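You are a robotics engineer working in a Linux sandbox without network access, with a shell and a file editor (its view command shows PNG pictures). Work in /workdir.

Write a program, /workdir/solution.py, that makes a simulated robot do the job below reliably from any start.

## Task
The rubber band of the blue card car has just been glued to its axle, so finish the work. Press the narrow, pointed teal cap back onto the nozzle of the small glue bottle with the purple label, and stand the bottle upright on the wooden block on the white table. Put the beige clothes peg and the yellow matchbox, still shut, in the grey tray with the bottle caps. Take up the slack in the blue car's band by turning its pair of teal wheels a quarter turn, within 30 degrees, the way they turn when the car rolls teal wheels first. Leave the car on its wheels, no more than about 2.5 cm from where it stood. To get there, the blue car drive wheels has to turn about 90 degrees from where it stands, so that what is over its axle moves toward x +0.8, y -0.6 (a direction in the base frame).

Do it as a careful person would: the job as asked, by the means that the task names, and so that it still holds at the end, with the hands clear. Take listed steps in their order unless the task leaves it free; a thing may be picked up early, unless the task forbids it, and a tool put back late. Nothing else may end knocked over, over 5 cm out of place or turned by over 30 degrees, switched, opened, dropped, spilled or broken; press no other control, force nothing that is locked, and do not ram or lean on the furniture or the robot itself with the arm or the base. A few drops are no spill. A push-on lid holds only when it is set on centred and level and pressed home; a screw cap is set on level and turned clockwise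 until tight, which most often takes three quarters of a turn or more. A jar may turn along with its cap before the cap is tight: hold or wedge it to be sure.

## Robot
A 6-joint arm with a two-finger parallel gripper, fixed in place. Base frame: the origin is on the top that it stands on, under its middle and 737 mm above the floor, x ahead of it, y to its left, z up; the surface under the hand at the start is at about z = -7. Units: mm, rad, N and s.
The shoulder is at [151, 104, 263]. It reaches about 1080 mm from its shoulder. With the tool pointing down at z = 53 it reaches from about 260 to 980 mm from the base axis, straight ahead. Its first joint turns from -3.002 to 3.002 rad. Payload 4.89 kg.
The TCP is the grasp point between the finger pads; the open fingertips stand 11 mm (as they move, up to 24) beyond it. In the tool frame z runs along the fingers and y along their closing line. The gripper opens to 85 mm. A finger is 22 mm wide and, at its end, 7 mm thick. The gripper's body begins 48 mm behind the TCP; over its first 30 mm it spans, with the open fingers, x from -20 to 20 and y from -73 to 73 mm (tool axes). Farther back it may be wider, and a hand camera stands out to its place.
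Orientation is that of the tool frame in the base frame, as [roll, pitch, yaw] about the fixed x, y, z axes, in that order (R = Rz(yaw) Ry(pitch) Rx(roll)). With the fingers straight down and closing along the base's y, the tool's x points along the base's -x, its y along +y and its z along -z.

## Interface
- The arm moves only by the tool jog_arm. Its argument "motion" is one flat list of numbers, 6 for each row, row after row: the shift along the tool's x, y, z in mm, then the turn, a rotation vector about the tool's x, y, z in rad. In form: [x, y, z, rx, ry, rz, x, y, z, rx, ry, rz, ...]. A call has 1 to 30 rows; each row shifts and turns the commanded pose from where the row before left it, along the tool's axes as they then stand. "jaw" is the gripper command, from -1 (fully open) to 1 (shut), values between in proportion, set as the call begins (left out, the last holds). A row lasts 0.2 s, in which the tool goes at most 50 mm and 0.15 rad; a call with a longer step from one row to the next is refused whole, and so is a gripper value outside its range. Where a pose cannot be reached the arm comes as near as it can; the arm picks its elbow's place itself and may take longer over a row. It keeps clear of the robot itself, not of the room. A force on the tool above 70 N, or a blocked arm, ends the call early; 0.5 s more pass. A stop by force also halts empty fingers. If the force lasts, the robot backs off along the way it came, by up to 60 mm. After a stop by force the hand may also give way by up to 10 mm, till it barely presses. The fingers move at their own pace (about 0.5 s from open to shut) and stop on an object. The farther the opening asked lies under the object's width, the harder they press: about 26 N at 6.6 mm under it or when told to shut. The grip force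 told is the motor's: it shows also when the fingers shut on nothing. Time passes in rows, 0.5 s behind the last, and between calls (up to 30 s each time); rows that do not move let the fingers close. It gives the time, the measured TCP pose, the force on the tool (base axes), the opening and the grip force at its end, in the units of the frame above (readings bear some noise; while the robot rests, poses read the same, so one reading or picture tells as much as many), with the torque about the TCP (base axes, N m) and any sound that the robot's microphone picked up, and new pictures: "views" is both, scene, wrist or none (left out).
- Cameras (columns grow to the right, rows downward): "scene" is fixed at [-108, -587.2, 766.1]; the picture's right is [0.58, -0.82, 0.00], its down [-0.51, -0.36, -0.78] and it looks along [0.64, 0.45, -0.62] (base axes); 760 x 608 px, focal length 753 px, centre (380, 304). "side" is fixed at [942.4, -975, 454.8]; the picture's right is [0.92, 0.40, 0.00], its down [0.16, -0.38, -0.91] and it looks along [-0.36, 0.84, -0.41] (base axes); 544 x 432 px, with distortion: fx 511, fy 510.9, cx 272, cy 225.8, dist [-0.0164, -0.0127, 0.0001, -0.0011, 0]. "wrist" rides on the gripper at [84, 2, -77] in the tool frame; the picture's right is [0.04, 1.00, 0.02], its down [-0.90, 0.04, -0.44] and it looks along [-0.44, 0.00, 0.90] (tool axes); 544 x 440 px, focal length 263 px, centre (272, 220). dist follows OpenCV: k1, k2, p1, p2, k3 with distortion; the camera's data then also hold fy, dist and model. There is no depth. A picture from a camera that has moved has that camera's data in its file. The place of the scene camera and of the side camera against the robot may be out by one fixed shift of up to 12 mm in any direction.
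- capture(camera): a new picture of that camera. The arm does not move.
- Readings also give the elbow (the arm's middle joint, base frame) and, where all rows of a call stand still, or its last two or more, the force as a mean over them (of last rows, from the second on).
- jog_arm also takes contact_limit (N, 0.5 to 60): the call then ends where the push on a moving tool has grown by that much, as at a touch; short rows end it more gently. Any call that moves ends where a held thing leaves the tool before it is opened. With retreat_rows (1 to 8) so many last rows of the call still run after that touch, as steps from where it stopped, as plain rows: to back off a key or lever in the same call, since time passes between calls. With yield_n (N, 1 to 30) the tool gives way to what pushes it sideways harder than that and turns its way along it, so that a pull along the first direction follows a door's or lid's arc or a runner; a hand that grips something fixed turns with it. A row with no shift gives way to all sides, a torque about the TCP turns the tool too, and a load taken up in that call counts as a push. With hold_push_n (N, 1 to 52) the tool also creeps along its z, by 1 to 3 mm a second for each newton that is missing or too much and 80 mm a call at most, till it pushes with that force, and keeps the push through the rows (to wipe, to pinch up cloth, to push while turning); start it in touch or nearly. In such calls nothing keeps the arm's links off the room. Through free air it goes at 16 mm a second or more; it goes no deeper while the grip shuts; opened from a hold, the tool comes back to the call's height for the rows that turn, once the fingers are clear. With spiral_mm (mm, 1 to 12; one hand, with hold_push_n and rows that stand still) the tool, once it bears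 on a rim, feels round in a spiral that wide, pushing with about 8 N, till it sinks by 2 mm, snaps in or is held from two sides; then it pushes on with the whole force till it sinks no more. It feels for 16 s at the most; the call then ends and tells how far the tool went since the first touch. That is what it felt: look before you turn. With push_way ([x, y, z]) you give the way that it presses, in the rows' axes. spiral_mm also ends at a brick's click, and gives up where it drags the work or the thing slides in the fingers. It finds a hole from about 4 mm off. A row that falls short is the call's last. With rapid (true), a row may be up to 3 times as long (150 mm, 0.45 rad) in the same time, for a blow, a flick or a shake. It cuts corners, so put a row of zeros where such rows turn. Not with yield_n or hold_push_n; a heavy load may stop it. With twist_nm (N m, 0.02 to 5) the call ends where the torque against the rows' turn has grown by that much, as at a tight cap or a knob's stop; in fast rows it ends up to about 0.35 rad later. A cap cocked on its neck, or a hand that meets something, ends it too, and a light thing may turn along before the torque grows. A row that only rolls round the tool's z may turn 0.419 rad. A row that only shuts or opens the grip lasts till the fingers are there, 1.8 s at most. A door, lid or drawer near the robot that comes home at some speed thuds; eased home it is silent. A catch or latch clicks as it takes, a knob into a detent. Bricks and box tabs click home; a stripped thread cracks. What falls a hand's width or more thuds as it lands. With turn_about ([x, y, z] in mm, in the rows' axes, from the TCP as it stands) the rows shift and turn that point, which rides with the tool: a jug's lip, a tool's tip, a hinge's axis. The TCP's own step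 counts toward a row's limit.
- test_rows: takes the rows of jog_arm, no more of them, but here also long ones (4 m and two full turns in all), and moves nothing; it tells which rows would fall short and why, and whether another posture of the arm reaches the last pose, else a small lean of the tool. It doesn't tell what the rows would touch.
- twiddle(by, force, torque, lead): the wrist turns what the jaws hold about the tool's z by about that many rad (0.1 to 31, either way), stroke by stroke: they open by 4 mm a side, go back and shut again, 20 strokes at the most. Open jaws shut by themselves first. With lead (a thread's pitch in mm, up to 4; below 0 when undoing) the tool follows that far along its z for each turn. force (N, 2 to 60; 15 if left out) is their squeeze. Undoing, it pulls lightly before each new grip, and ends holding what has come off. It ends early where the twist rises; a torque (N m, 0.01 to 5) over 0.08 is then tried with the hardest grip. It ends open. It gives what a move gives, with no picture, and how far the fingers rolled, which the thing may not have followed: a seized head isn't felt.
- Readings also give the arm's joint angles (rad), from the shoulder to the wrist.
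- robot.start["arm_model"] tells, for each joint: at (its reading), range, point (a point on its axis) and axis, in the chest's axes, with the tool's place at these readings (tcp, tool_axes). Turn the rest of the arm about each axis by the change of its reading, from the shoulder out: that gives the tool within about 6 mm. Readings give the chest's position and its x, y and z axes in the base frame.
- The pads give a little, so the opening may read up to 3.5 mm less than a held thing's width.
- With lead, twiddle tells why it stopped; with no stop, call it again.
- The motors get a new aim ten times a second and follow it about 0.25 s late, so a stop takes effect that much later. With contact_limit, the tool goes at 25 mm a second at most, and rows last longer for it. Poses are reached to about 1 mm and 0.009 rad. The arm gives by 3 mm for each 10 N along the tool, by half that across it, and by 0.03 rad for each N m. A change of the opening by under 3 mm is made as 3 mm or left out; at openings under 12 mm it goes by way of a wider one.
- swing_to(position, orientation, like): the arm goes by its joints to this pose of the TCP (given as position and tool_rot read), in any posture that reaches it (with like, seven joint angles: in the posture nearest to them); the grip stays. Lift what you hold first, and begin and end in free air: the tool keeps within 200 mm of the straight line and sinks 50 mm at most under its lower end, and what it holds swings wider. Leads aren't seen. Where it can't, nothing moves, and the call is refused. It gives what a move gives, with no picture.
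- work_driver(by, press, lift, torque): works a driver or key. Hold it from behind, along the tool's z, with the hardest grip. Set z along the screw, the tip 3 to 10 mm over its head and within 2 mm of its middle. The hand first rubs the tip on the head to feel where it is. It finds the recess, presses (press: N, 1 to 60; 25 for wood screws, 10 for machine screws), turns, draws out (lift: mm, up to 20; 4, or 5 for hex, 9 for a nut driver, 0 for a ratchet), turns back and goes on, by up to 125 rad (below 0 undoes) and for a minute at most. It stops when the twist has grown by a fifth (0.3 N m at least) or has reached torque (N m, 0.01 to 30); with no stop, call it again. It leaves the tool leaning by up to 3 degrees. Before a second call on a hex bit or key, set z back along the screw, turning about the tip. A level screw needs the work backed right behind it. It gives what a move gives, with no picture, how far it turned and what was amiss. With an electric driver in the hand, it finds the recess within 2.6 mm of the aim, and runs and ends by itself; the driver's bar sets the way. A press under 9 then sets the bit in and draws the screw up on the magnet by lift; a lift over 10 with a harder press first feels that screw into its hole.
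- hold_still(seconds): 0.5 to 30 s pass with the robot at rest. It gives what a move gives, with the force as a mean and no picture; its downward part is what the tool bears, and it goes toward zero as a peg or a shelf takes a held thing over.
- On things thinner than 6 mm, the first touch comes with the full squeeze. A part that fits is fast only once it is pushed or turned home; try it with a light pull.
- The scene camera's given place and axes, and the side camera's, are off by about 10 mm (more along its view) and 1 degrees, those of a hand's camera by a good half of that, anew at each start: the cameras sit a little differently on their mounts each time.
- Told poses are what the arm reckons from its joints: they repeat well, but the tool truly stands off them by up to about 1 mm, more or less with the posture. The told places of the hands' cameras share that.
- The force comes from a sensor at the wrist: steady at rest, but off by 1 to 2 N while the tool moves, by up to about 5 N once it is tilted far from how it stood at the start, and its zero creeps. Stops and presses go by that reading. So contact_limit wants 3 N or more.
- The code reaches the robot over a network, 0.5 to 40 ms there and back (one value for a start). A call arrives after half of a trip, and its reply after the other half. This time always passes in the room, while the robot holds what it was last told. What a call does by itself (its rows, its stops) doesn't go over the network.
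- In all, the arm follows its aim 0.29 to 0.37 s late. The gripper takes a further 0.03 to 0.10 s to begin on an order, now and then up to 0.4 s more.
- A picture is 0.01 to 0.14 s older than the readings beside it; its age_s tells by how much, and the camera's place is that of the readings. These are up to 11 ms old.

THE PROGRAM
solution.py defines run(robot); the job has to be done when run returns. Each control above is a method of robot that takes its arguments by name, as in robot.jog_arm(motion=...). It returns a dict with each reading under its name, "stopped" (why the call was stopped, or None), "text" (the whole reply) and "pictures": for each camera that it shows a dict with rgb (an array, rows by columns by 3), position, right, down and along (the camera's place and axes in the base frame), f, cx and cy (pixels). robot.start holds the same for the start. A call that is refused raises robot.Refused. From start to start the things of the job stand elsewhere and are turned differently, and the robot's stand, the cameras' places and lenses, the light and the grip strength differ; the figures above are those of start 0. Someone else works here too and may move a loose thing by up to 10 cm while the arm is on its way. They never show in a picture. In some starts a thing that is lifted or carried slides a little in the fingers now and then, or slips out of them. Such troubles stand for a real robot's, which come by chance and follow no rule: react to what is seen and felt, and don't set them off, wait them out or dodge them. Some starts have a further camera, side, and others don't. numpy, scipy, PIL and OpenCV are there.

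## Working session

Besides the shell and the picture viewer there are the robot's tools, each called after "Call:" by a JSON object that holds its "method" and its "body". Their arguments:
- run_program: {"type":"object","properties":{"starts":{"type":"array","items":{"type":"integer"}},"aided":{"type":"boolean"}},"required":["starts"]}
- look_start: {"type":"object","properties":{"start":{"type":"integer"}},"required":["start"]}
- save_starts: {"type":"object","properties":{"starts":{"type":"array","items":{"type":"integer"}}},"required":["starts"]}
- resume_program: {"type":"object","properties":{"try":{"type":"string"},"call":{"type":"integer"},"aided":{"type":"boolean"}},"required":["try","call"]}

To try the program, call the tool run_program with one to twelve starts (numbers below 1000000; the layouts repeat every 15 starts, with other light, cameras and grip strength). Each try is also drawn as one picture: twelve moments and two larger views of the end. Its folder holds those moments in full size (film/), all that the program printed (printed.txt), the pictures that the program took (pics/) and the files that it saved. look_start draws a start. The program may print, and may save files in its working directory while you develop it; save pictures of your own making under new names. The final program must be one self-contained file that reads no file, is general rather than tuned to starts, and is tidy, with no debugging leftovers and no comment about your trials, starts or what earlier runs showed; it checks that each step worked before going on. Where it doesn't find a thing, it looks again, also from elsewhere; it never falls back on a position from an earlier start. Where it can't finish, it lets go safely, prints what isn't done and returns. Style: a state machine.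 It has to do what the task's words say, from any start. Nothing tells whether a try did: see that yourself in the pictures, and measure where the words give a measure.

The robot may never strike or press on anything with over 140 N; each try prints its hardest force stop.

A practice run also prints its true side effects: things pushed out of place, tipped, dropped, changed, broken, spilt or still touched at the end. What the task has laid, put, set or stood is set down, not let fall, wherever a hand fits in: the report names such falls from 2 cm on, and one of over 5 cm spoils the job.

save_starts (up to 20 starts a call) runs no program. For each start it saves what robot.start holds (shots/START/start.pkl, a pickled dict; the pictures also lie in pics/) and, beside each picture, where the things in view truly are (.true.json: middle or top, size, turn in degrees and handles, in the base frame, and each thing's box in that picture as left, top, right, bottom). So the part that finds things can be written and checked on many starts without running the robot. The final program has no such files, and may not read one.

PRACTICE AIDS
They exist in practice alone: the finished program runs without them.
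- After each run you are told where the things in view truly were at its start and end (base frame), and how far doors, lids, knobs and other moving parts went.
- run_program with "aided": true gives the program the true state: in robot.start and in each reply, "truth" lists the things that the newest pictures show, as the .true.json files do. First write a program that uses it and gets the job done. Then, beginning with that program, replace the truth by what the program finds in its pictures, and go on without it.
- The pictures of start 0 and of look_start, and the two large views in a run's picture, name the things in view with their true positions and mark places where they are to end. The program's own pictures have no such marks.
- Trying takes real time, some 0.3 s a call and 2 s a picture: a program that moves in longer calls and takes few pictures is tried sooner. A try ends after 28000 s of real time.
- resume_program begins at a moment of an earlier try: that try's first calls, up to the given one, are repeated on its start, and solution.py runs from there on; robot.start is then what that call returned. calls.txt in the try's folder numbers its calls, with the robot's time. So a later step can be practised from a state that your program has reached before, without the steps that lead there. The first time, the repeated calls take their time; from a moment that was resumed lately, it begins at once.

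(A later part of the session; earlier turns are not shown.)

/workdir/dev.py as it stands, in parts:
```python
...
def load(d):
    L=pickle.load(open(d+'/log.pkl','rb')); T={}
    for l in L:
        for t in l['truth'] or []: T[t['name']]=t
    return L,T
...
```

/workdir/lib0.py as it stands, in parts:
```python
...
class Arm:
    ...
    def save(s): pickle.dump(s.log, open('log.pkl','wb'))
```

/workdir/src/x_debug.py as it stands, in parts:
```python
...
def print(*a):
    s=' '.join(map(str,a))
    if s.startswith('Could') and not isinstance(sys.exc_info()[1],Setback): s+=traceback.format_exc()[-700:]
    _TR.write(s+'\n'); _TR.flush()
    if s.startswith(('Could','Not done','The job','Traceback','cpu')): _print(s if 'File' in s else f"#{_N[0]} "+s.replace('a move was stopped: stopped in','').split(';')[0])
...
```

Call:
{"method": "run_program", "body": {"starts": [16206,17407,18608,19809,20110,21311,22512,23713,24914]}}

```text
start 16206: the program ran to its end; ended at 630 s after 278 calls; force stops 0; side effects: none; picture: runs/036_start16206/film.png
truly, at the start (base frame, mm): instant glue bottle middle [466.0, -95.0, 28.0], turned -95.0 degrees; wooden block top top [805.0, -6.0, 16.0], turned 2.0 degrees; beige clothes peg middle [856.0, 406.0, -2.0], turned 60.0 degrees; cap tray middle [79.0, 580.0, 3.0], turned 172.0 degrees; matchbox middle [988.0, 147.0, 1.0], turned -138.0 degrees; blue car drive wheels middle [538.0, 231.0, 8.0], turned to 0.0 degrees (shut 0.0, open 360.0); instant glue cap middle [518.0, 23.0, 8.0], turned -52.0 degrees; wooden block middle [805.0, -6.0, 5.0], turned -4.0 degrees; matchstick middle [690.0, 136.0, -6.0], turned -10.0 degrees; matchstick middle [763.0, 176.0, -6.0], turned -85.0 degrees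; matchstick middle [708.0, 227.0, -6.0], turned 35.0 degrees
truly, at the end (base frame, mm): instant glue bottle middle [804.0, -6.0, 51.0], turned -75.0 degrees; wooden block top top [805.0, -6.0, 16.0], turned 2.0 degrees; beige clothes peg middle [37.0, 585.0, 9.0], turned -15.0 degrees; cap tray middle [79.0, 580.0, 3.0], turned 172.0 degrees; matchbox middle [111.0, 574.0, 5.0], turned 180.0 degrees; blue car drive wheels middle [557.0, 230.0, 8.0], turned to 75.4 degrees (shut 0.0, open 360.0); rubber band car middle [514.0, 231.0, 10.0], turned -4.0 degrees; rubber band middle [537.0, 234.0, 11.0]; blue car front wheels middle [472.0, 232.0, 9.0], turned to 62.9 degrees (shut 0.0, open 360.0); matchstick middle [708.0, 227.0, -6.0], turned 35.0 degrees; matchstick middle [690.0, 136.0, -6.0], turned -10.0 degrees; pierced orange bottle cap middle [348.0, 407.0, -1.0], turned -28.0 degrees; matchstick middle [763.0, 176.0, -6.0], turned -85.0 degrees; rubber band middle [731.0, 383.0, -6.0]; wheel and axle middle [276.0, 349.0, 27.0], turned -4.0 degrees; pierced green bottle cap middle [351.0, 473.0, -1.0], turned -14.0 degrees
truly, parts that move: blue car drive wheels turns from 0 (shut) to 360 (open) degrees: 0 at the start, -4.5 to 78.4 on the way, 75.4 at the end; blue car front wheels turns from 0 (shut) to 360 (open) degrees: 0 at the start, -0.2 to 64.4 on the way, 62.9 at the end; jaw of the beige clothes peg turns from 0 (shut) to 20 (open) degrees: -0 at the start, -0 to 2.2 on the way, -0 at the end; matchbox tray slides from 0 (shut) to 46 (open) mm: 0 at the start, 0 to 0 on the way, 0 at the end; glue gun switch slides from 0 (shut) to 13 (open) mm: 0 at the start, 0 to 0 on the way, 0 at the end; glue gun trigger slides from 0 (shut) to 11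 (open) mm: -0 at the start, -0 to -0 on the way, -0 at the end; yellow car drive wheels turns from 0 (shut) to 360 (open) degrees: -0 at the start, -0 to -0 on the way, -0 at the end; yellow car front wheels turns from 0 (shut) to 360 (open) degrees: -0 at the start, -0 to -0 on the way, -0 at the end
Could not put the peg in the tray: a move was stopped: stopped in row 15: the held thing left the tool; the commanded pose is now the measured one
Could not put the peg in the tray: a move was stopped: stopped in row 9: the held thing left the tool; the commanded pose is now the measured one
The job is done.

start 17407: the program ran to its end; ended at 601 s after 277 calls; force stops 0; side effects: none; picture: runs/036_start17407/film.png
truly, at the start (base frame, mm): instant glue bottle middle [526.0, 106.0, 35.0], turned -11.0 degrees; wooden block top top [890.0, 42.0, 23.0], turned 5.0 degrees; beige clothes peg middle [923.0, 136.0, 5.0], turned -117.0 degrees; cap tray middle [238.0, 614.0, 10.0], turned 158.0 degrees; matchbox middle [851.0, 293.0, 7.0], turned 89.0 degrees; blue car drive wheels middle [609.0, 267.0, 15.0], turned to -0.0 degrees (shut 0.0, open 360.0); wheel and axle middle [332.0, 447.0, 34.0], turned 29.0 degrees; wheel and axle middle [340.0, 373.0, 34.0], turned -1.0 degrees; reed sleeve middle [260.0, 398.0, 3.0], turned 82.0 degrees; reed sleeve middle [260.0, 368.0, 3.0], turned -115.0 degrees; short card strip middle [231.0, 454.0, 0.0], turned 19.0 degrees; pierced orange bottle cap middle [407.0, 430.0, 6.0], turned -7.0 degrees; short card strip middle [249.0, 493.0, 0.0], turned -33.0 degrees; pierced green bottle cap middle [402.0, 499.0, 6.0], turned 55.0 degrees; card offcut middle [280.0, 319.0, 0.0], turned -9.0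 degrees; bottle cap middle [281.0, 558.0, 10.0], turned -2.0 degrees
truly, at the end (base frame, mm): instant glue bottle middle [890.0, 42.0, 58.0], turned -18.0 degrees; wooden block top top [890.0, 42.0, 23.0], turned 5.0 degrees; beige clothes peg middle [200.0, 633.0, 9.0], turned -32.0 degrees; cap tray middle [238.0, 614.0, 10.0], turned 158.0 degrees; matchbox middle [265.0, 597.0, 12.0], turned 165.0 degrees; blue car drive wheels middle [630.0, 267.0, 15.0], turned to 80.6 degrees (shut 0.0, open 360.0); rubber band car middle [587.0, 265.0, 17.0], turned -1.0 degrees; rubber band middle [609.0, 270.0, 17.0]; blue car front wheels middle [544.0, 264.0, 16.0], turned to -1.9 degrees (shut 0.0, open 360.0); matchstick middle [781.0, 229.0, 1.0], turned 1.0 degrees; matchstick middle [793.0, 199.0, 1.0], turned -68.0 degrees; pierced orange bottle cap middle [407.0, 430.0, 6.0], turned -7.0 degrees; matchstick end middle [801.0, 179.0, 1.0], turned -68.0 degrees; wheel and axle middle [340.0, 373.0, 34.0], turned -1.0 degrees; rubber band middle [796.0, 430.0, 0.0]; matchstick middle [815.0, 140.0, 1.0], turned -7.0 degrees
truly, parts that move: blue car drive wheels turns from 0 (shut) to 360 (open) degrees: -0 at the start, -0.7 to 81.2 on the way, 80.6 at the end; blue car front wheels turns from 0 (shut) to 360 (open) degrees: -0 at the start, -1.9 to 0.2 on the way, -1.9 at the end; matchbox tray slides from 0 (shut) to 46 (open) mm: 0 at the start, 0 to 0 on the way, 0 at the end; jaw of the beige clothes peg turns from 0 (shut) to 20 (open) degrees: -0 at the start, -0 to -0 on the way, -0 at the end; glue gun switch slides from 0 (shut) to 14 (open) mm: 0 at the start, 0 to 0 on the way, 0 at the end; glue gun trigger slides from 0 (shut) to 11 (open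) mm: -0 at the start, -0 to -0 on the way, -0 at the end
Could not put the peg in the tray: the peg has moved
The job is done.

start 18608: the program ran to its end; ended at 455 s after 213 calls; force stops 0; side effects: none; picture: runs/036_start18608/film.png
truly, at the start (base frame, mm): instant glue bottle middle [683.0, -105.0, 34.0], turned 8.0 degrees; wooden block top top [901.0, 56.0, 22.0], turned 4.0 degrees; beige clothes peg middle [755.0, 283.0, 5.0], turned 114.0 degrees; cap tray middle [272.0, 630.0, 10.0], turned -4.0 degrees; matchbox middle [900.0, 195.0, 7.0], turned -135.0 degrees; blue car drive wheels middle [626.0, 279.0, 14.0], turned to 0.0 degrees (shut 0.0, open 360.0); instant glue cap middle [621.0, 72.0, 14.0], turned -58.0 degrees; wooden block middle [901.0, 56.0, 11.0], turned -2.0 degrees; rubber band car middle [583.0, 278.0, 17.0], turned -2.0 degrees; matchstick middle [810.0, 196.0, 1.0], turned -13.0 degrees; rubber band middle [605.0, 283.0, 17.0]; blue car front wheels middle [541.0, 277.0, 15.0], turned to 0.0 degrees (shut 0.0, open 360.0); matchstick middle [825.0, 227.0, 1.0], turned -47.0 degrees
truly, at the end (base frame, mm): instant glue bottle middle [902.0, 57.0, 57.0], turned 18.0 degrees; wooden block top top [901.0, 56.0, 22.0], turned 4.0 degrees; beige clothes peg middle [314.0, 625.0, 9.0], turned 170.0 degrees; cap tray middle [272.0, 630.0, 10.0], turned -4.0 degrees; matchbox middle [235.0, 634.0, 11.0], turned -4.0 degrees; blue car drive wheels middle [647.0, 279.0, 14.0], turned to 82.5 degrees (shut 0.0, open 360.0); rubber band car middle [604.0, 278.0, 17.0], turned -2.0 degrees; rubber band middle [626.0, 283.0, 17.0]; blue car front wheels middle [562.0, 277.0, 15.0], turned to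 -0.3 degrees (shut 0.0, open 360.0); pierced orange bottle cap middle [445.0, 439.0, 5.0], turned -5.0 degrees; matchstick middle [810.0, 196.0, 1.0], turned -13.0 degrees; matchstick middle [825.0, 227.0, 1.0], turned -47.0 degrees; matchstick middle [837.0, 233.0, 1.0], turned -14.0 degrees; rubber band middle [811.0, 439.0, 0.0]; wheel and axle middle [362.0, 386.0, 33.0], turned -2.0 degrees; pierced green bottle cap middle [427.0, 511.0, 5.0], turned 63.0 degrees
truly, parts that move: blue car drive wheels turns from 0 (shut) to 360 (open) degrees: 0 at the start, -1.3 to 82.9 on the way, 82.5 at the end; blue car front wheels turns from 0 (shut) to 360 (open) degrees: 0 at the start, -0.3 to 0.1 on the way, -0.3 at the end; jaw of the beige clothes peg turns from 0 (shut) to 20 (open) degrees: -0 at the start, -0 to -0 on the way, -0 at the end; matchbox tray slides from 0 (shut) to 45 (open) mm: 0 at the start, 0 to 0 on the way, 0 at the end
The job is done.

start 19809: the program ran to its end; ended at 489 s after 237 calls; force stops 0; side effects: none; picture: runs/036_start19809/film.png
truly, at the start (base frame, mm): instant glue bottle middle [418.0, -420.0, 32.0], turned 46.0 degrees; wooden block top top [523.0, -370.0, 21.0], turned -32.0 degrees; beige clothes peg middle [628.0, -260.0, 5.0], turned -108.0 degrees; cap tray middle [282.0, 407.0, 9.0], turned 145.0 degrees; matchbox middle [491.0, -140.0, 7.0], turned -103.0 degrees; blue car drive wheels middle [441.0, -52.0, 14.0], turned to -0.0 degrees (shut 0.0, open 360.0); wooden block middle [523.0, -370.0, 10.0], turned -38.0 degrees; instant glue cap middle [309.0, -214.0, 14.0], turned -37.0 degrees
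truly, at the end (base frame, mm): instant glue bottle middle [523.0, -369.0, 53.0], turned 54.0 degrees; wooden block top top [523.0, -370.0, 21.0], turned -32.0 degrees; beige clothes peg middle [302.0, 386.0, 9.0], turned 47.0 degrees; cap tray middle [282.0, 407.0, 9.0], turned 145.0 degrees; matchbox middle [264.0, 423.0, 11.0], turned 63.0 degrees; blue car drive wheels middle [458.0, -64.0, 14.0], turned to 88.2 degrees (shut 0.0, open 360.0); rubber band car middle [426.0, -42.0, 16.0], turned -38.0 degrees; rubber band middle [445.0, -50.0, 16.0]; blue car front wheels middle [393.0, -19.0, 14.0], turned to 81.2 degrees (shut 0.0, open 360.0); matchstick middle [502.0, -195.0, 1.0], turned -8.0 degrees; pierced orange bottle cap middle [396.0, 171.0, 5.0], turned -76.0 degrees; rubber band middle [666.0, -35.0, 1.0]; matchstick middle [583.0, -217.0, 1.0], turned -47.0 degrees; matchstick middle [540.0, -256.0, 1.0], turned -74.0 degrees; wheel and axle middle [303.0, 172.0, 31.0], turned -38.0 degrees; pierced green bottle cap middle [425.0, 231.0, 5.0], turned -50.0 degrees
truly, parts that move: blue car drive wheels turns from 0 (shut) to 360 (open) degrees: -0 at the start, -1.2 to 89.9 on the way, 88.2 at the end; matchbox tray slides from 0 (shut) to 42 (open) mm: 0 at the start, 0 to 0 on the way, 0 at the end; blue car front wheels turns from 0 (shut) to 360 (open) degrees: -0 at the start, -1.1 to 82.7 on the way, 81.2 at the end; jaw of the beige clothes peg turns from 0 (shut) to 20 (open) degrees: -0 at the start, -0 to -0 on the way, -0 at the end; glue gun switch slides from 0 (shut) to 12 (open) mm: 0 at the start, 0 to 0 on the way, 0 at the end
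The job is done.

start 20110: the program ran to its end; ended at 501 s after 246 calls; force stops 0; side effects: none; picture: runs/036_start20110/film.png
truly, at the start (base frame, mm): instant glue bottle middle [682.0, -74.0, 23.0], turned 37.0 degrees; wooden block top top [860.0, 80.0, 11.0], turned 7.0 degrees; beige clothes peg middle [862.0, 203.0, -5.0], turned 81.0 degrees; cap tray middle [254.0, 563.0, 0.0], turned 5.0 degrees; matchbox middle [969.0, 157.0, -3.0], turned 161.0 degrees; blue car drive wheels middle [592.0, 277.0, 4.0], turned to 0.0 degrees (shut 0.0, open 360.0)
truly, at the end (base frame, mm): instant glue bottle middle [859.0, 79.0, 44.0], turned 49.0 degrees; wooden block top top [860.0, 80.0, 11.0], turned 7.0 degrees; beige clothes peg middle [283.0, 565.0, -1.0], turned 89.0 degrees; cap tray middle [254.0, 563.0, 0.0], turned 5.0 degrees; matchbox middle [225.0, 564.0, 1.0], turned -85.0 degrees; blue car drive wheels middle [614.0, 277.0, 4.0], turned to 88.2 degrees (shut 0.0, open 360.0); rubber band car middle [574.0, 274.0, 6.0], turned 1.0 degrees; rubber band middle [594.0, 279.0, 7.0]; blue car front wheels middle [534.0, 271.0, 5.0], turned to -1.1 degrees (shut 0.0, open 360.0); matchstick middle [744.0, 289.0, -9.0], turned 6.0 degrees; pierced orange bottle cap middle [408.0, 410.0, -4.0], turned -23.0 degrees; matchstick middle [786.0, 280.0, -9.0], turned 73.0 degrees; matchstick middle [744.0, 138.0, -9.0], turned -46.0 degrees; rubber band middle [758.0, 434.0, -9.0]; wheel and axle middle [341.0, 364.0, 22.0], turned 1.0 degrees; pierced green bottle cap middle [414.0, 472.0, -4.0], turned 92.0 degrees
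truly, parts that move: blue car drive wheels turns from 0 (shut) to 360 (open) degrees: 0 at the start, -1.7 to 88.4 on the way, 88.2 at the end; blue car front wheels turns from 0 (shut) to 360 (open) degrees: -0 at the start, -1.1 to -0 on the way, -1.1 at the end; jaw of the beige clothes peg turns from 0 (shut) to 20 (open) degrees: -0 at the start, -0 to -0 on the way, -0 at the end; matchbox tray slides from 0 (shut) to 42 (open) mm: 0 at the start, 0 to 0 on the way, 0 at the end; jaw of the red clothes peg turns from 0 (shut) to 20 (open) degrees: -0 at the start, -0 to -0 on the way, -0 at the end
The job is done.

start 21311: the program ran to its end; ended at 578 s after 268 calls; force stops 0; side effects: none; picture: runs/036_start21311/film.png
truly, at the start (base frame, mm): instant glue bottle middle [535.0, 107.0, 30.0], turned 133.0 degrees; wooden block top top [924.0, 6.0, 18.0], turned 2.0 degrees; beige clothes peg middle [918.0, 259.0, 0.0], turned -147.0 degrees; cap tray middle [262.0, 633.0, 5.0], turned -9.0 degrees; matchbox middle [900.0, 338.0, 2.0], turned -95.0 degrees; blue car drive wheels middle [650.0, 244.0, 10.0], turned to -0.0 degrees (shut 0.0, open 360.0); instant glue cap middle [636.0, 20.0, 10.0], turned 52.0 degrees
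truly, at the end (base frame, mm): instant glue bottle middle [923.0, 6.0, 53.0], turned 119.0 degrees; wooden block top top [924.0, 6.0, 18.0], turned 2.0 degrees; beige clothes peg middle [230.0, 635.0, 4.0], turned -107.0 degrees; cap tray middle [262.0, 633.0, 5.0], turned -9.0 degrees; matchbox middle [290.0, 631.0, 7.0], turned -76.0 degrees; blue car drive wheels middle [671.0, 243.0, 10.0], turned to 81.3 degrees (shut 0.0, open 360.0); rubber band car middle [627.0, 243.0, 12.0], turned -4.0 degrees; rubber band middle [650.0, 247.0, 12.0]; blue car front wheels middle [584.0, 243.0, 10.0], turned to -1.0 degrees (shut 0.0, open 360.0); matchstick middle [810.0, 191.0, -4.0], turned 55.0 degrees; matchstick end middle [823.0, 208.0, -4.0], turned 55.0 degrees; pierced orange bottle cap middle [465.0, 417.0, 0.0], turned -3.0 degrees; matchstick middle [827.0, 99.0, -4.0], turned -70.0 degrees; rubber band middle [844.0, 401.0, -5.0]; wheel and axle middle [383.0, 361.0, 29.0], turned -4.0 degrees; matchstick middle [886.0, 152.0, -4.0], turned 38.0 degrees
truly, parts that move: blue car drive wheels turns from 0 (shut) to 360 (open) degrees: -0 at the start, -1.3 to 81.8 on the way, 81.3 at the end; blue car front wheels turns from 0 (shut) to 360 (open) degrees: -0 at the start, -1 to 0.1 on the way, -1 at the end; jaw of the beige clothes peg turns from 0 (shut) to 20 (open) degrees: -0 at the start, -0 to -0 on the way, -0 at the end; matchbox tray slides from 0 (shut) to 46 (open) mm: 0 at the start, 0 to 0 on the way, 0 at the end; glue gun switch slides from 0 (shut) to 14 (open) mm: 0 at the start, 0 to 0 on the way, 0 at the end; yellow car front wheels turns from 0 (shut) to 360 (open) degrees: -0 at the start, -0 to -0 on the way, -0 at the end; glue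 gun trigger slides from 0 (shut) to 12 (open) mm: -0 at the start, -0 to -0 on the way, -0 at the end
Could not stand the bottle on the block: a move was stopped: stopped in row 10: the held thing left the tool; the commanded pose is now the measured one
The job is done.

start 22512: the program ran to its end; ended at 556 s after 264 calls; force stops 0; side effects: none; picture: runs/036_start22512/film.png
truly, at the start (base frame, mm): instant glue bottle middle [465.0, 38.0, 25.0], turned 66.0 degrees; wooden block top top [845.0, -55.0, 14.0], turned -1.0 degrees; beige clothes peg middle [699.0, 201.0, -3.0], turned 100.0 degrees; cap tray middle [212.0, 514.0, 2.0], turned 166.0 degrees; matchbox middle [998.0, 128.0, 0.0], turned -165.0 degrees; blue car drive wheels middle [604.0, 176.0, 6.0], turned to -0.0 degrees (shut 0.0, open 360.0); blue car front wheels middle [524.0, 181.0, 7.0], turned to -0.0 degrees (shut 0.0, open 360.0); rubber band car middle [564.0, 178.0, 8.0], turned -7.0 degrees; instant glue cap middle [568.0, -23.0, 6.0], turned -43.0 degrees; card offcut middle [354.0, 147.0, -7.0], turned 91.0 degrees; card offcut middle [311.0, 216.0, -7.0], turned 51.0 degrees; wheel and axle middle [365.0, 296.0, 24.0], turned -7.0 degrees; pierced orange bottle cap middle [435.0, 339.0, -2.0], turned -51.0 degrees; jaw of the beige clothes peg middle [707.0, 205.0, -3.0], turned to -0.0 degrees (shut 0.0, open 20.0); matchstick middle [727.0, 31.0, -7.0], turned -52.0 degrees; reed sleeve middle [290.0, 298.0, -5.0], turned -83.0 degrees
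truly, at the end (base frame, mm): instant glue bottle middle [845.0, -54.0, 46.0], turned 67.0 degrees; wooden block top top [845.0, -55.0, 14.0], turned -1.0 degrees; beige clothes peg middle [168.0, 529.0, 1.0], turned -22.0 degrees; cap tray middle [212.0, 514.0, 2.0], turned 166.0 degrees; matchbox middle [237.0, 502.0, 3.0], turned -21.0 degrees; blue car drive wheels middle [625.0, 174.0, 6.0], turned to 87.6 degrees (shut 0.0, open 360.0); rubber band car middle [585.0, 176.0, 8.0], turned -6.0 degrees; rubber band middle [606.0, 179.0, 9.0]; blue car front wheels middle [545.0, 179.0, 7.0], turned to -0.9 degrees (shut 0.0, open 360.0); matchstick middle [752.0, 91.0, -7.0], turned 26.0 degrees; matchstick middle [727.0, 31.0, -7.0], turned -52.0 degrees; pierced orange bottle cap middle [435.0, 339.0, -2.0], turned -51.0 degrees; matchstick end middle [739.0, 15.0, -7.0], turned -52.0 degrees; card offcut middle [354.0, 147.0, -7.0], turned 91.0 degrees; matchstick middle [815.0, 124.0, -7.0], turned -2.0 degrees; rubber band middle [790.0, 311.0, -7.0]
truly, parts that move: blue car drive wheels turns from 0 (shut) to 360 (open) degrees: -0 at the start, -2.6 to 88.5 on the way, 87.6 at the end; blue car front wheels turns from 0 (shut) to 360 (open) degrees: -0 at the start, -0.9 to 0.2 on the way, -0.9 at the end; jaw of the beige clothes peg turns from 0 (shut) to 20 (open) degrees: -0 at the start, -0 to -0 on the way, -0 at the end; matchbox tray slides from 0 (shut) to 42 (open) mm: 0 at the start, 0 to 0 on the way, 0 at the end; yellow car front wheels turns from 0 (shut) to 360 (open) degrees: -0 at the start, -0 to -0 on the way, -0 at the end; glue gun switch slides from 0 (shut) to 13 (open) mm: 0 at the start, 0 to 0 on the way, 0 at the end; glue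 gun trigger slides from 0 (shut) to 11 (open) mm: -0 at the start, -0 to -0 on the way, -0 at the end
Could not put the peg in the tray: a move was stopped: stopped in row 15: the held thing left the tool; the commanded pose is now the measured one
The job is done.

start 23713: the program ran to its end; ended at 527 s after 241 calls; force stops 0; side effects: none; picture: runs/036_start23713/film.png
truly, at the start (base frame, mm): instant glue bottle middle [740.0, 120.0, 34.0], turned -98.0 degrees; wooden block top top [876.0, 94.0, 21.0], turned 11.0 degrees; beige clothes peg middle [832.0, 262.0, 3.0], turned 167.0 degrees; cap tray middle [168.0, 587.0, 8.0], turned 18.0 degrees; matchbox middle [754.0, 418.0, 6.0], turned 147.0 degrees; blue car drive wheels middle [566.0, 291.0, 13.0], turned to 0.0 degrees (shut 0.0, open 360.0); instant glue cap middle [571.0, 57.0, 13.0], turned 30.0 degrees; rubber band car middle [522.0, 285.0, 15.0], turned 5.0 degrees; blue car front wheels middle [479.0, 279.0, 14.0], turned to 0.0 degrees (shut 0.0, open 360.0); rubber band middle [544.0, 293.0, 16.0]; matchstick middle [752.0, 237.0, -1.0], turned -57.0 degrees; matchstick middle [748.0, 287.0, -1.0], turned 65.0 degrees; matchstick middle [819.0, 167.0, -1.0], turned -5.0 degrees
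truly, at the end (base frame, mm): instant glue bottle middle [875.0, 94.0, 57.0], turned -102.0 degrees; wooden block top top [876.0, 94.0, 21.0], turned 11.0 degrees; beige clothes peg middle [210.0, 599.0, 7.0], turned -171.0 degrees; cap tray middle [168.0, 587.0, 8.0], turned 18.0 degrees; matchbox middle [134.0, 577.0, 10.0], turned -80.0 degrees; blue car drive wheels middle [587.0, 294.0, 13.0], turned to 79.7 degrees (shut 0.0, open 360.0); rubber band car middle [543.0, 288.0, 15.0], turned 5.0 degrees; rubber band middle [565.0, 295.0, 16.0]; blue car front wheels middle [500.0, 282.0, 14.0], turned to -1.4 degrees (shut 0.0, open 360.0); matchstick middle [748.0, 287.0, -1.0], turned 65.0 degrees; matchstick end middle [757.0, 307.0, -1.0], turned 65.0 degrees; matchstick middle [752.0, 237.0, -1.0], turned -57.0 degrees; pierced orange bottle cap middle [342.0, 428.0, 4.0], turned 23.0 degrees; matchstick end middle [764.0, 219.0, -1.0], turned -57.0 degrees; wheel and axle middle [282.0, 370.0, 33.0], turned 5.0 degrees; rubber band middle [738.0, 477.0, -2.0]
truly, parts that move: blue car drive wheels turns from 0 (shut) to 360 (open) degrees: 0 at the start, -4.7 to 80.6 on the way, 79.7 at the end; blue car front wheels turns from 0 (shut) to 360 (open) degrees: 0 at the start, -1.4 to 0.2 on the way, -1.4 at the end; jaw of the beige clothes peg turns from 0 (shut) to 20 (open) degrees: -0 at the start, -0 to -0 on the way, -0 at the end; matchbox tray slides from 0 (shut) to 47 (open) mm: 0 at the start, 0 to 0 on the way, 0 at the end; glue gun switch slides from 0 (shut) to 14 (open) mm: 0 at the start, 0 to 0 on the way, 0 at the end; yellow car front wheels turns from 0 (shut) to 360 (open) degrees: -0 at the start, -0 to -0 on the way, -0 at the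 end; yellow car drive wheels turns from 0 (shut) to 360 (open) degrees: -0 at the start, -0 to -0 on the way, -0 at the end
Could not put the peg in the tray: the peg has moved
The job is done.

start 24914: the program ran to its end; ended at 618 s after 291 calls; force stops 0; side effects: none; picture: runs/036_start24914/film.png
truly, at the start (base frame, mm): instant glue bottle middle [510.0, 117.0, 29.0], turned -137.0 degrees; wooden block top top [919.0, 103.0, 16.0], turned 12.0 degrees; beige clothes peg middle [728.0, 374.0, -3.0], turned -118.0 degrees; cap tray middle [28.0, 575.0, 3.0], turned -86.0 degrees; matchbox middle [1021.0, 224.0, 0.0], turned 53.0 degrees; blue car drive wheels middle [606.0, 297.0, 8.0], turned to -0.0 degrees (shut 0.0, open 360.0); wheel and axle middle [320.0, 371.0, 28.0], turned 6.0 degrees; wheel and axle middle [302.0, 445.0, 28.0], turned 36.0 degrees; pierced orange bottle cap middle [385.0, 448.0, -1.0], turned -28.0 degrees; reed sleeve middle [236.0, 387.0, -5.0], turned 100.0 degrees; reed sleeve middle [239.0, 356.0, -5.0], turned 22.0 degrees; pierced green bottle cap middle [376.0, 511.0, -1.0], turned 94.0 degrees; short card strip middle [250.0, 496.0, -7.0], turned 28.0 degrees; short card strip middle [205.0, 448.0, -7.0], turned -21.0 degrees; card offcut middle [275.0, 269.0, -7.0], turned 73.0 degrees; card offcut middle [318.0, 223.0, -7.0], turned 169.0 degrees
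truly, at the end (base frame, mm): instant glue bottle middle [919.0, 102.0, 52.0], turned -142.0 degrees; wooden block top top [919.0, 103.0, 16.0], turned 11.0 degrees; beige clothes peg middle [38.0, 543.0, 2.0], turned -95.0 degrees; cap tray middle [28.0, 575.0, 3.0], turned -86.0 degrees; matchbox middle [31.0, 614.0, 5.0], turned 102.0 degrees; blue car drive wheels middle [627.0, 299.0, 8.0], turned to 80.1 degrees (shut 0.0, open 360.0); rubber band car middle [583.0, 292.0, 10.0], turned 5.0 degrees; rubber band middle [605.0, 300.0, 11.0]; blue car front wheels middle [540.0, 286.0, 9.0], turned to -0.4 degrees (shut 0.0, open 360.0); matchstick middle [793.0, 324.0, -6.0], turned 34.0 degrees; matchstick middle [783.0, 201.0, -6.0], turned 17.0 degrees; matchstick end middle [804.0, 207.0, -6.0], turned 17.0 degrees; pierced orange bottle cap middle [385.0, 448.0, -1.0], turned -28.0 degrees; wheel and axle middle [320.0, 371.0, 28.0], turned 6.0 degrees; pierced green bottle cap middle [376.0, 511.0, -1.0], turned 94.0 degrees; card offcut middle [275.0, 269.0, -7.0], turned 73.0 degrees
truly, parts that move: blue car drive wheels turns from 0 (shut) to 360 (open) degrees: -0 at the start, -2.2 to 80.1 on the way, 80.1 at the end; blue car front wheels turns from 0 (shut) to 360 (open) degrees: -0 at the start, -0.4 to -0 on the way, -0.4 at the end; jaw of the beige clothes peg turns from 0 (shut) to 20 (open) degrees: -0 at the start, -0 to -0 on the way, -0 at the end; matchbox tray slides from 0 (shut) to 47 (open) mm: 0 at the start, 0 to 0 on the way, 0 at the end; yellow car front wheels turns from 0 (shut) to 360 (open) degrees: -0 at the start, -0 to -0 on the way, -0 at the end; yellow car drive wheels turns from 0 (shut) to 360 (open) degrees: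 -0 at the start, -0 to -0 on the way, -0 at the end; glue gun trigger slides from 0 (shut) to 12 (open) mm: -0 at the start, -0 to -0 on the way, -0 at the end; jaw of the red clothes peg turns from 0 (shut) to 20 (open) degrees: -0 at the start, -0 to -0 on the way, -0 at the end
Could not set the cap on the nozzle: a move was stopped: stopped in row 9: the held thing left the tool; the commanded pose is now the measured one
The job is done.
```

```bash
cd /workdir; python3 -c "
from PIL import Image, ImageDraw
import glob
f=sorted(glob.glob('runs/036_start16206/pics/*_wrist.png'))[-24:-5]
im=Image.new('RGB',(380*5,307*4))
for i,k in enumerate(f):
    a=Image.open(k).crop((82,70,462,377)); ImageDraw.Draw(a).text((3,3),k[-13:-10],fill='red'); im.paste(a,(380*(i%5),307*(i//5)))
im.save('v/m.png')"
```

```text
(no output)
```

View /workdir/v/m.png

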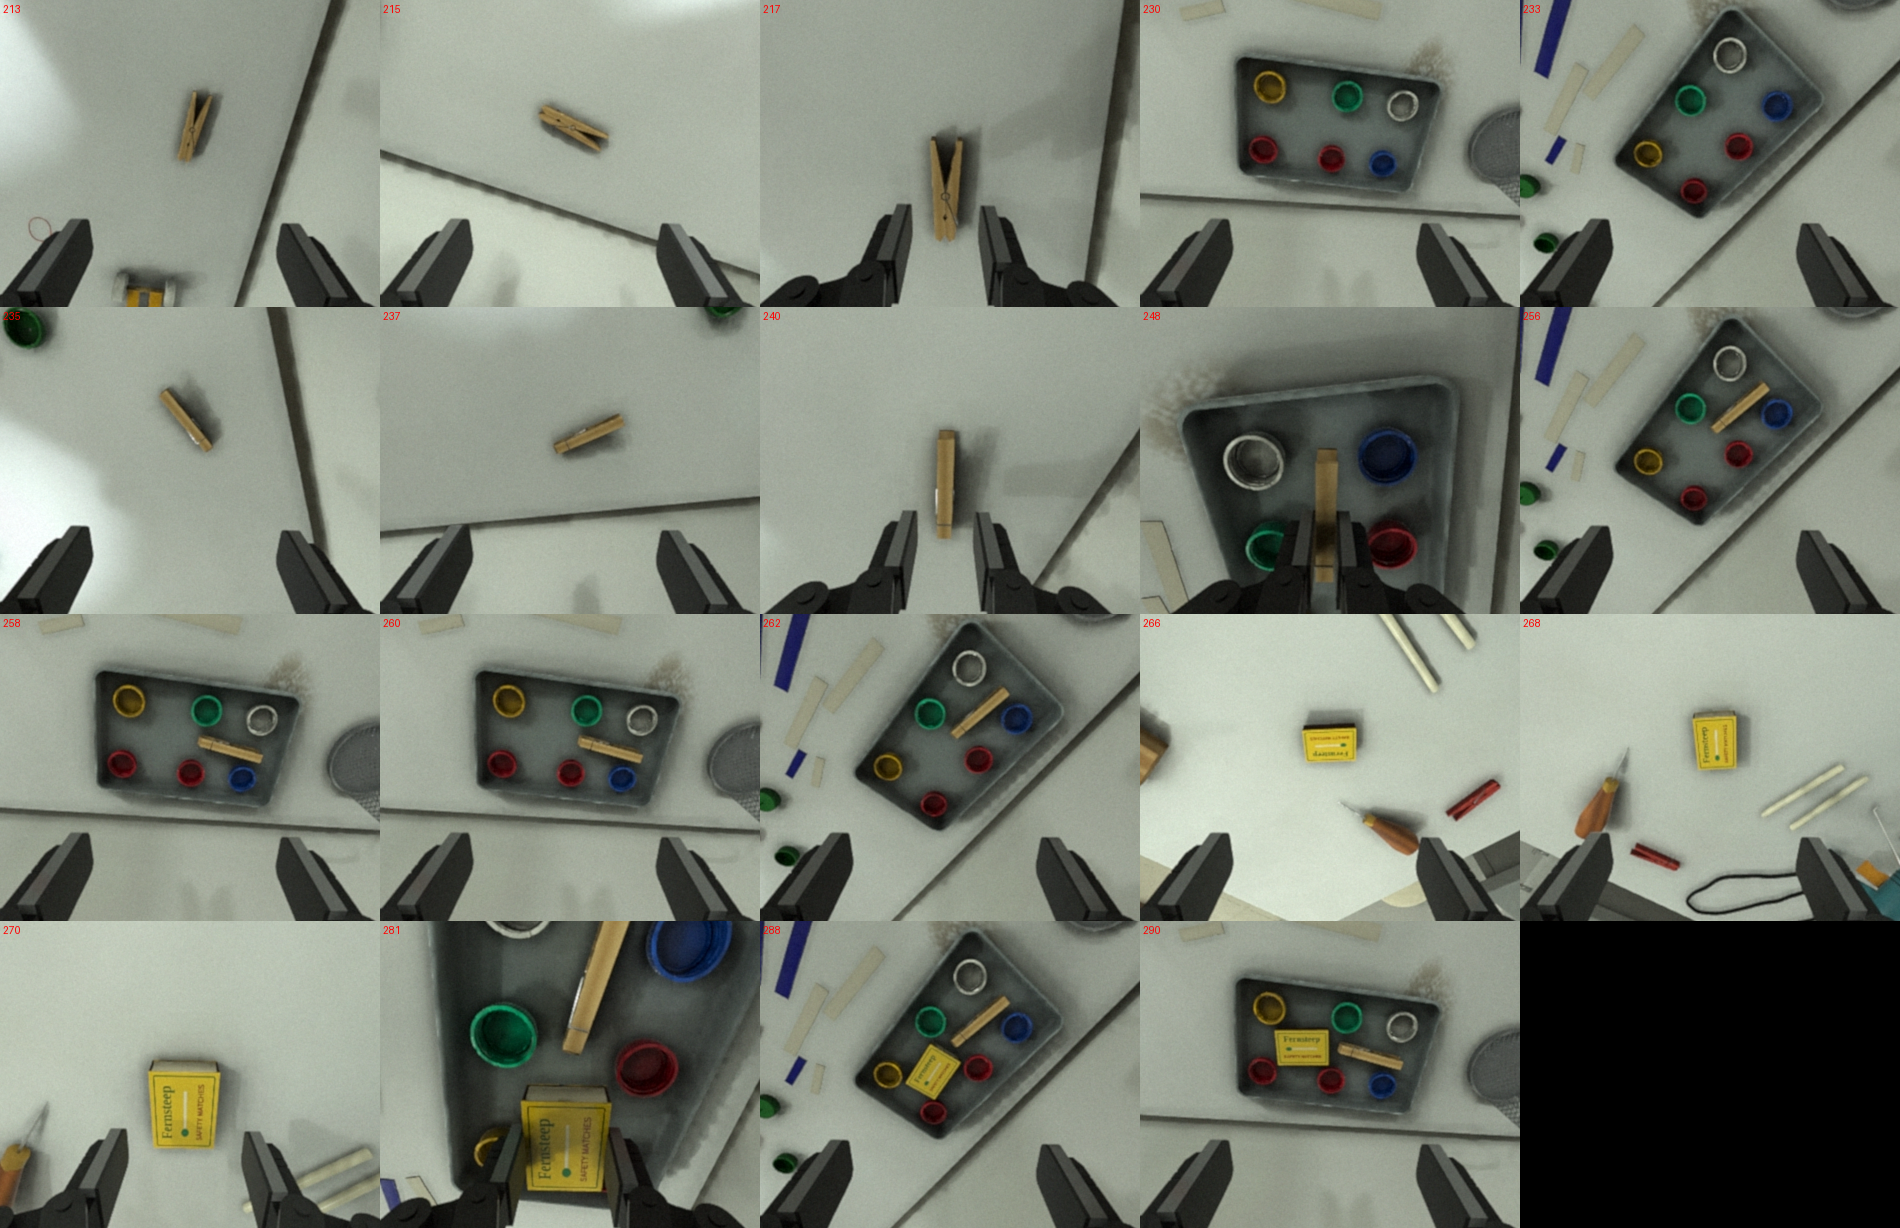

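```bash
cd /workdir; python3 - <<'E'
from PIL import Image, ImageDraw
import glob, json, numpy as np
B={10005:(601,-427,47),11206:(505,-427,49),12302:(631,-527,46),13503:(961,-50,57),14704:(890,184,51),15905:(802,-34,52),16206:(804,-6,51),17407:(890,42,58),18608:(902,57,57),19809:(523,-369,53),20110:(859,79,44),21311:(923,6,53),22512:(845,-54,46),23713:(875,94,57),24914:(919,102,52)}
im=Image.new('RGB',(280*5,280*3))
for i,(s,p) in enumerate(B.items()):
    best=None
    for f in sorted(glob.glob(f'runs/03[56]_start{s}/pics/*_wrist.json')):
        j=json.load(open(f)); l=np.array([j['right'],j['down'],j['along']])@(np.array(p)-j['position'])
        if 120<l[2]<330 and np.hypot(*l[:2])/l[2]<0.25 and j['along'][2]>-0.85: best=f,l[:2]/l[2]*j['f']+[j['cx'],j['cy']],65*j['f']/l[2]
    f,c,r=best
    a=Image.open(f.replace('.json','.png')).crop(tuple(int(v) for v in (c[0]-r,c[1]-r*.8,c[0]+r,c[1]+r*1.2))).resize((280,280),Image.BICUBIC)
    ImageDraw.Draw(a).text((3,3),f'{s} #{f[-14:-11]}',fill='red'); im.paste(a,(280*(i%5),280*(i//5)))
im.save('v/m.png')
E
cmp solution.py runs/036_start24914/solution.py && echo same; grep -n "#" solution.py | grep -v -- "-----"
```

```text
same
552:# Usual sizes; each fit finds the actual one.
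996:# Costs of a grasp from which it is worth looking round first, or shifting the thing.
1000:# Close looks: turn to either side of the arm, slant from the vertical, distance.
1002:# The first pictures: turn from the arm's plane, camera height, pitch, distance back from the middle.
1078:    # Getting about
1128:    # Looking
1235:    # Handling
1399:# The floor space that a thing needs in the tray, whichever way round it is held.
```

View /workdir/v/m.png

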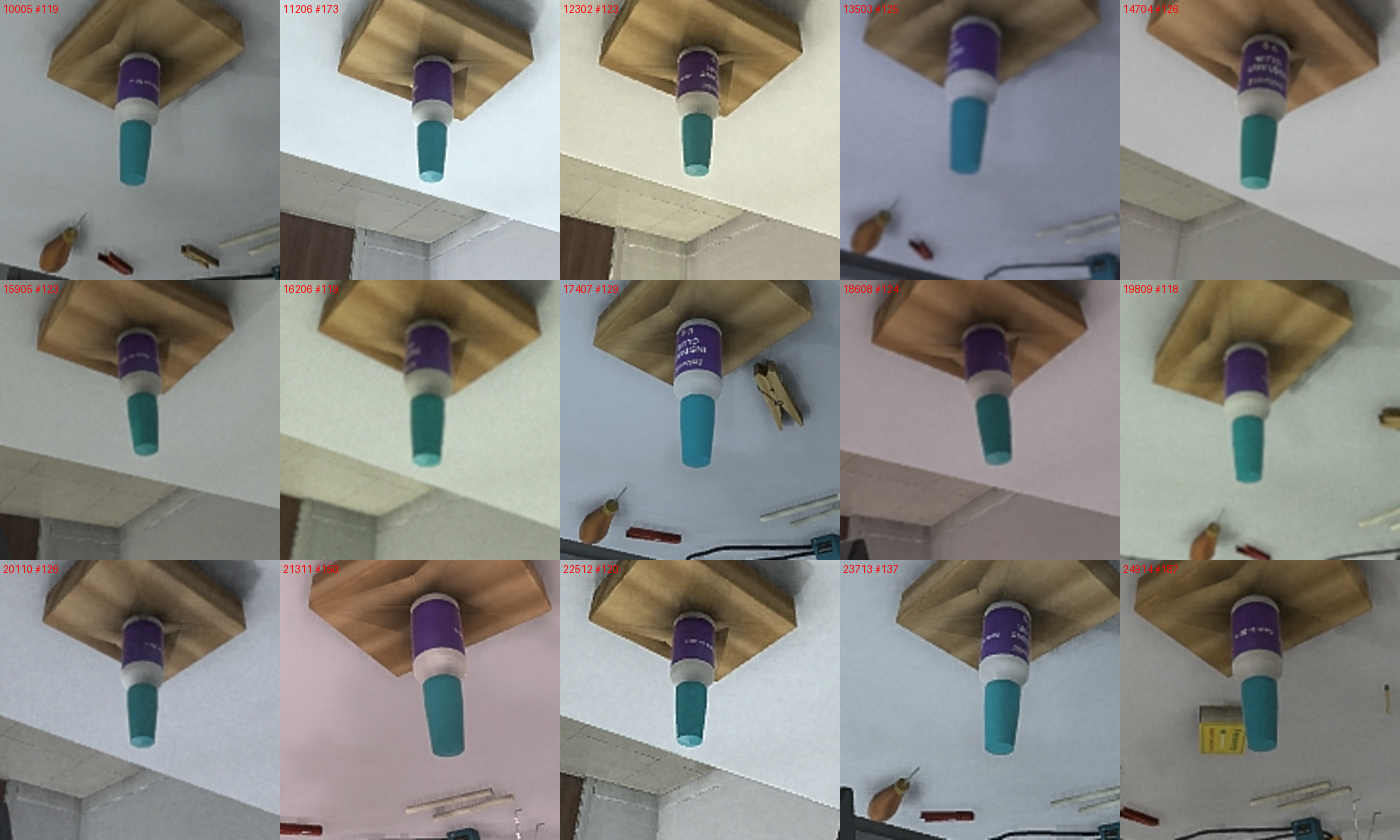

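```bash
cd /workdir; cmp solution.py runs/036_start24914/solution.py && cmp solution.py runs/035_start10005/solution.py && echo same; python3 -c "
from PIL import Image, ImageDraw
import glob
f=[k for k in sorted(glob.glob('runs/035_start11206/pics/*_wrist.png')) if 36<int(k[-13:-10])<=173]
print(len(f))
im=Image.new('RGB',(272*7,220*((len(f)+6)//7)))
for i,k in enumerate(f):
    a=Image.open(k).resize((272,220)); ImageDraw.Draw(a).text((3,3),k[-13:-10],fill='red'); im.paste(a,(272*(i%7),220*(i//7)))
im.save('v/m.png')"; grep -c . runs/03[56]_*/printed.txt | tr '\n' ' '
```

```text
same
27
runs/035_start10005/printed.txt:1 runs/035_start11206/printed.txt:1 runs/035_start12302/printed.txt:1 runs/035_start13503/printed.txt:1 runs/035_start14704/printed.txt:1 runs/035_start15905/printed.txt:1 runs/036_start16206/printed.txt:3 runs/036_start17407/printed.txt:2 runs/036_start18608/printed.txt:1 runs/036_start19809/printed.txt:1 runs/036_start20110/printed.txt:1 runs/036_start21311/printed.txt:2 runs/036_start22512/printed.txt:2 runs/036_start23713/printed.txt:2 runs/036_start24914/printed.txt:2 
```

View /workdir/v/m.png

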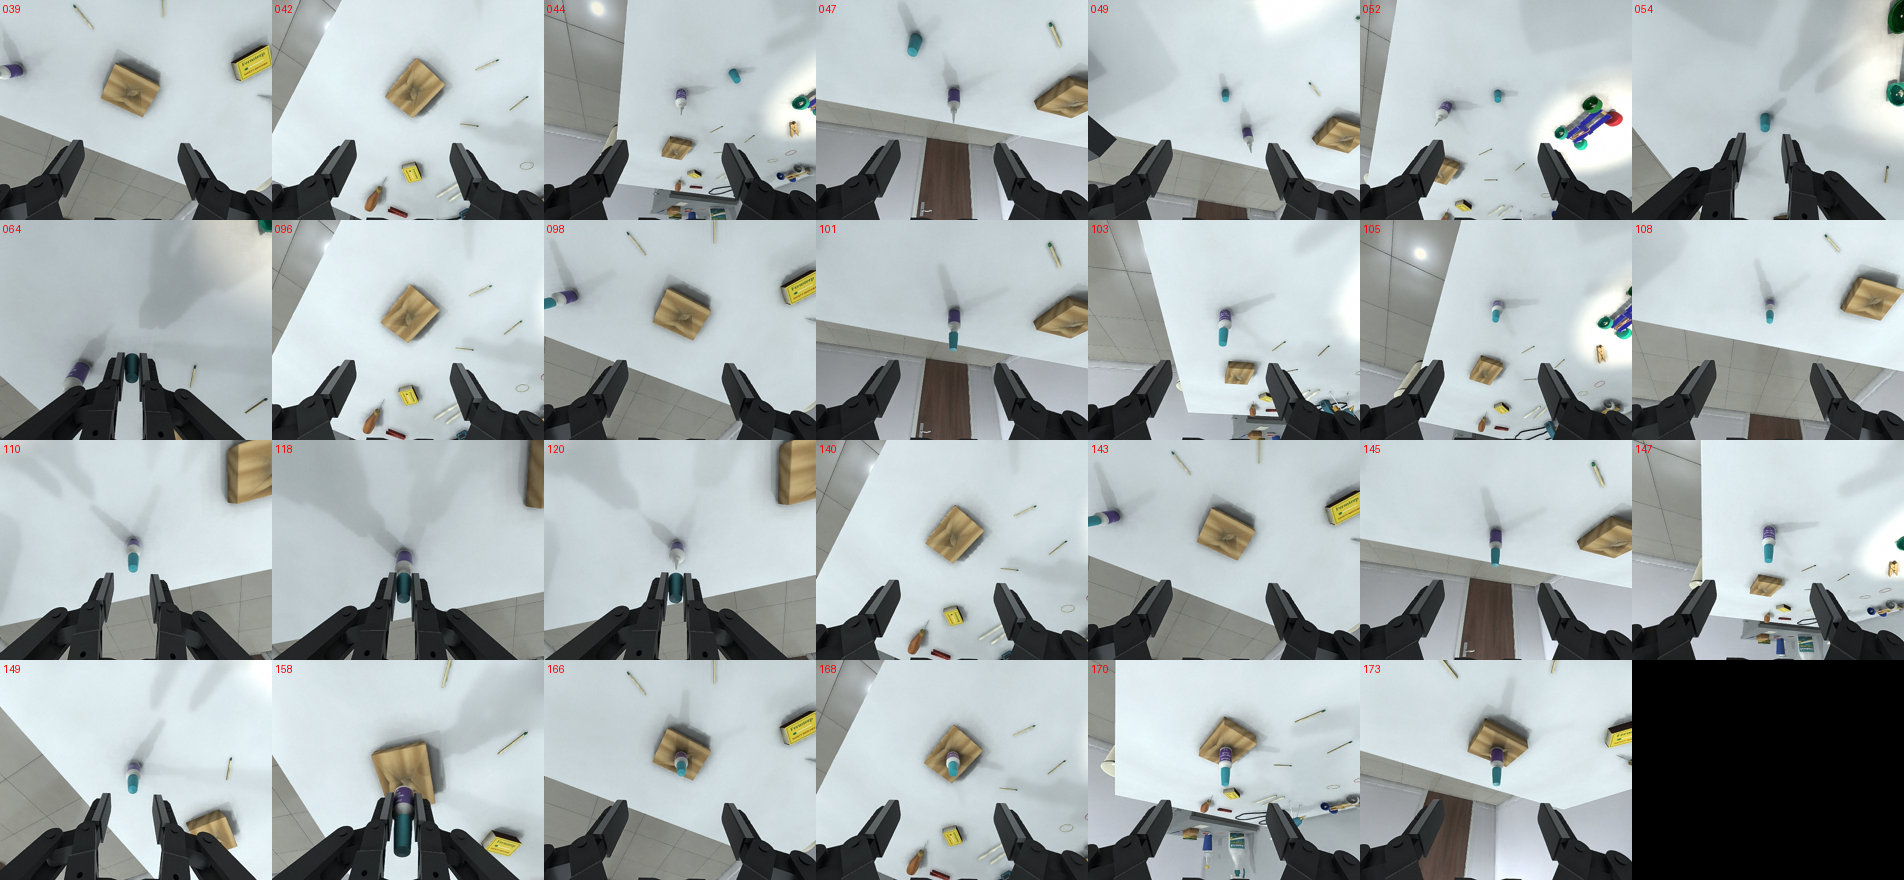

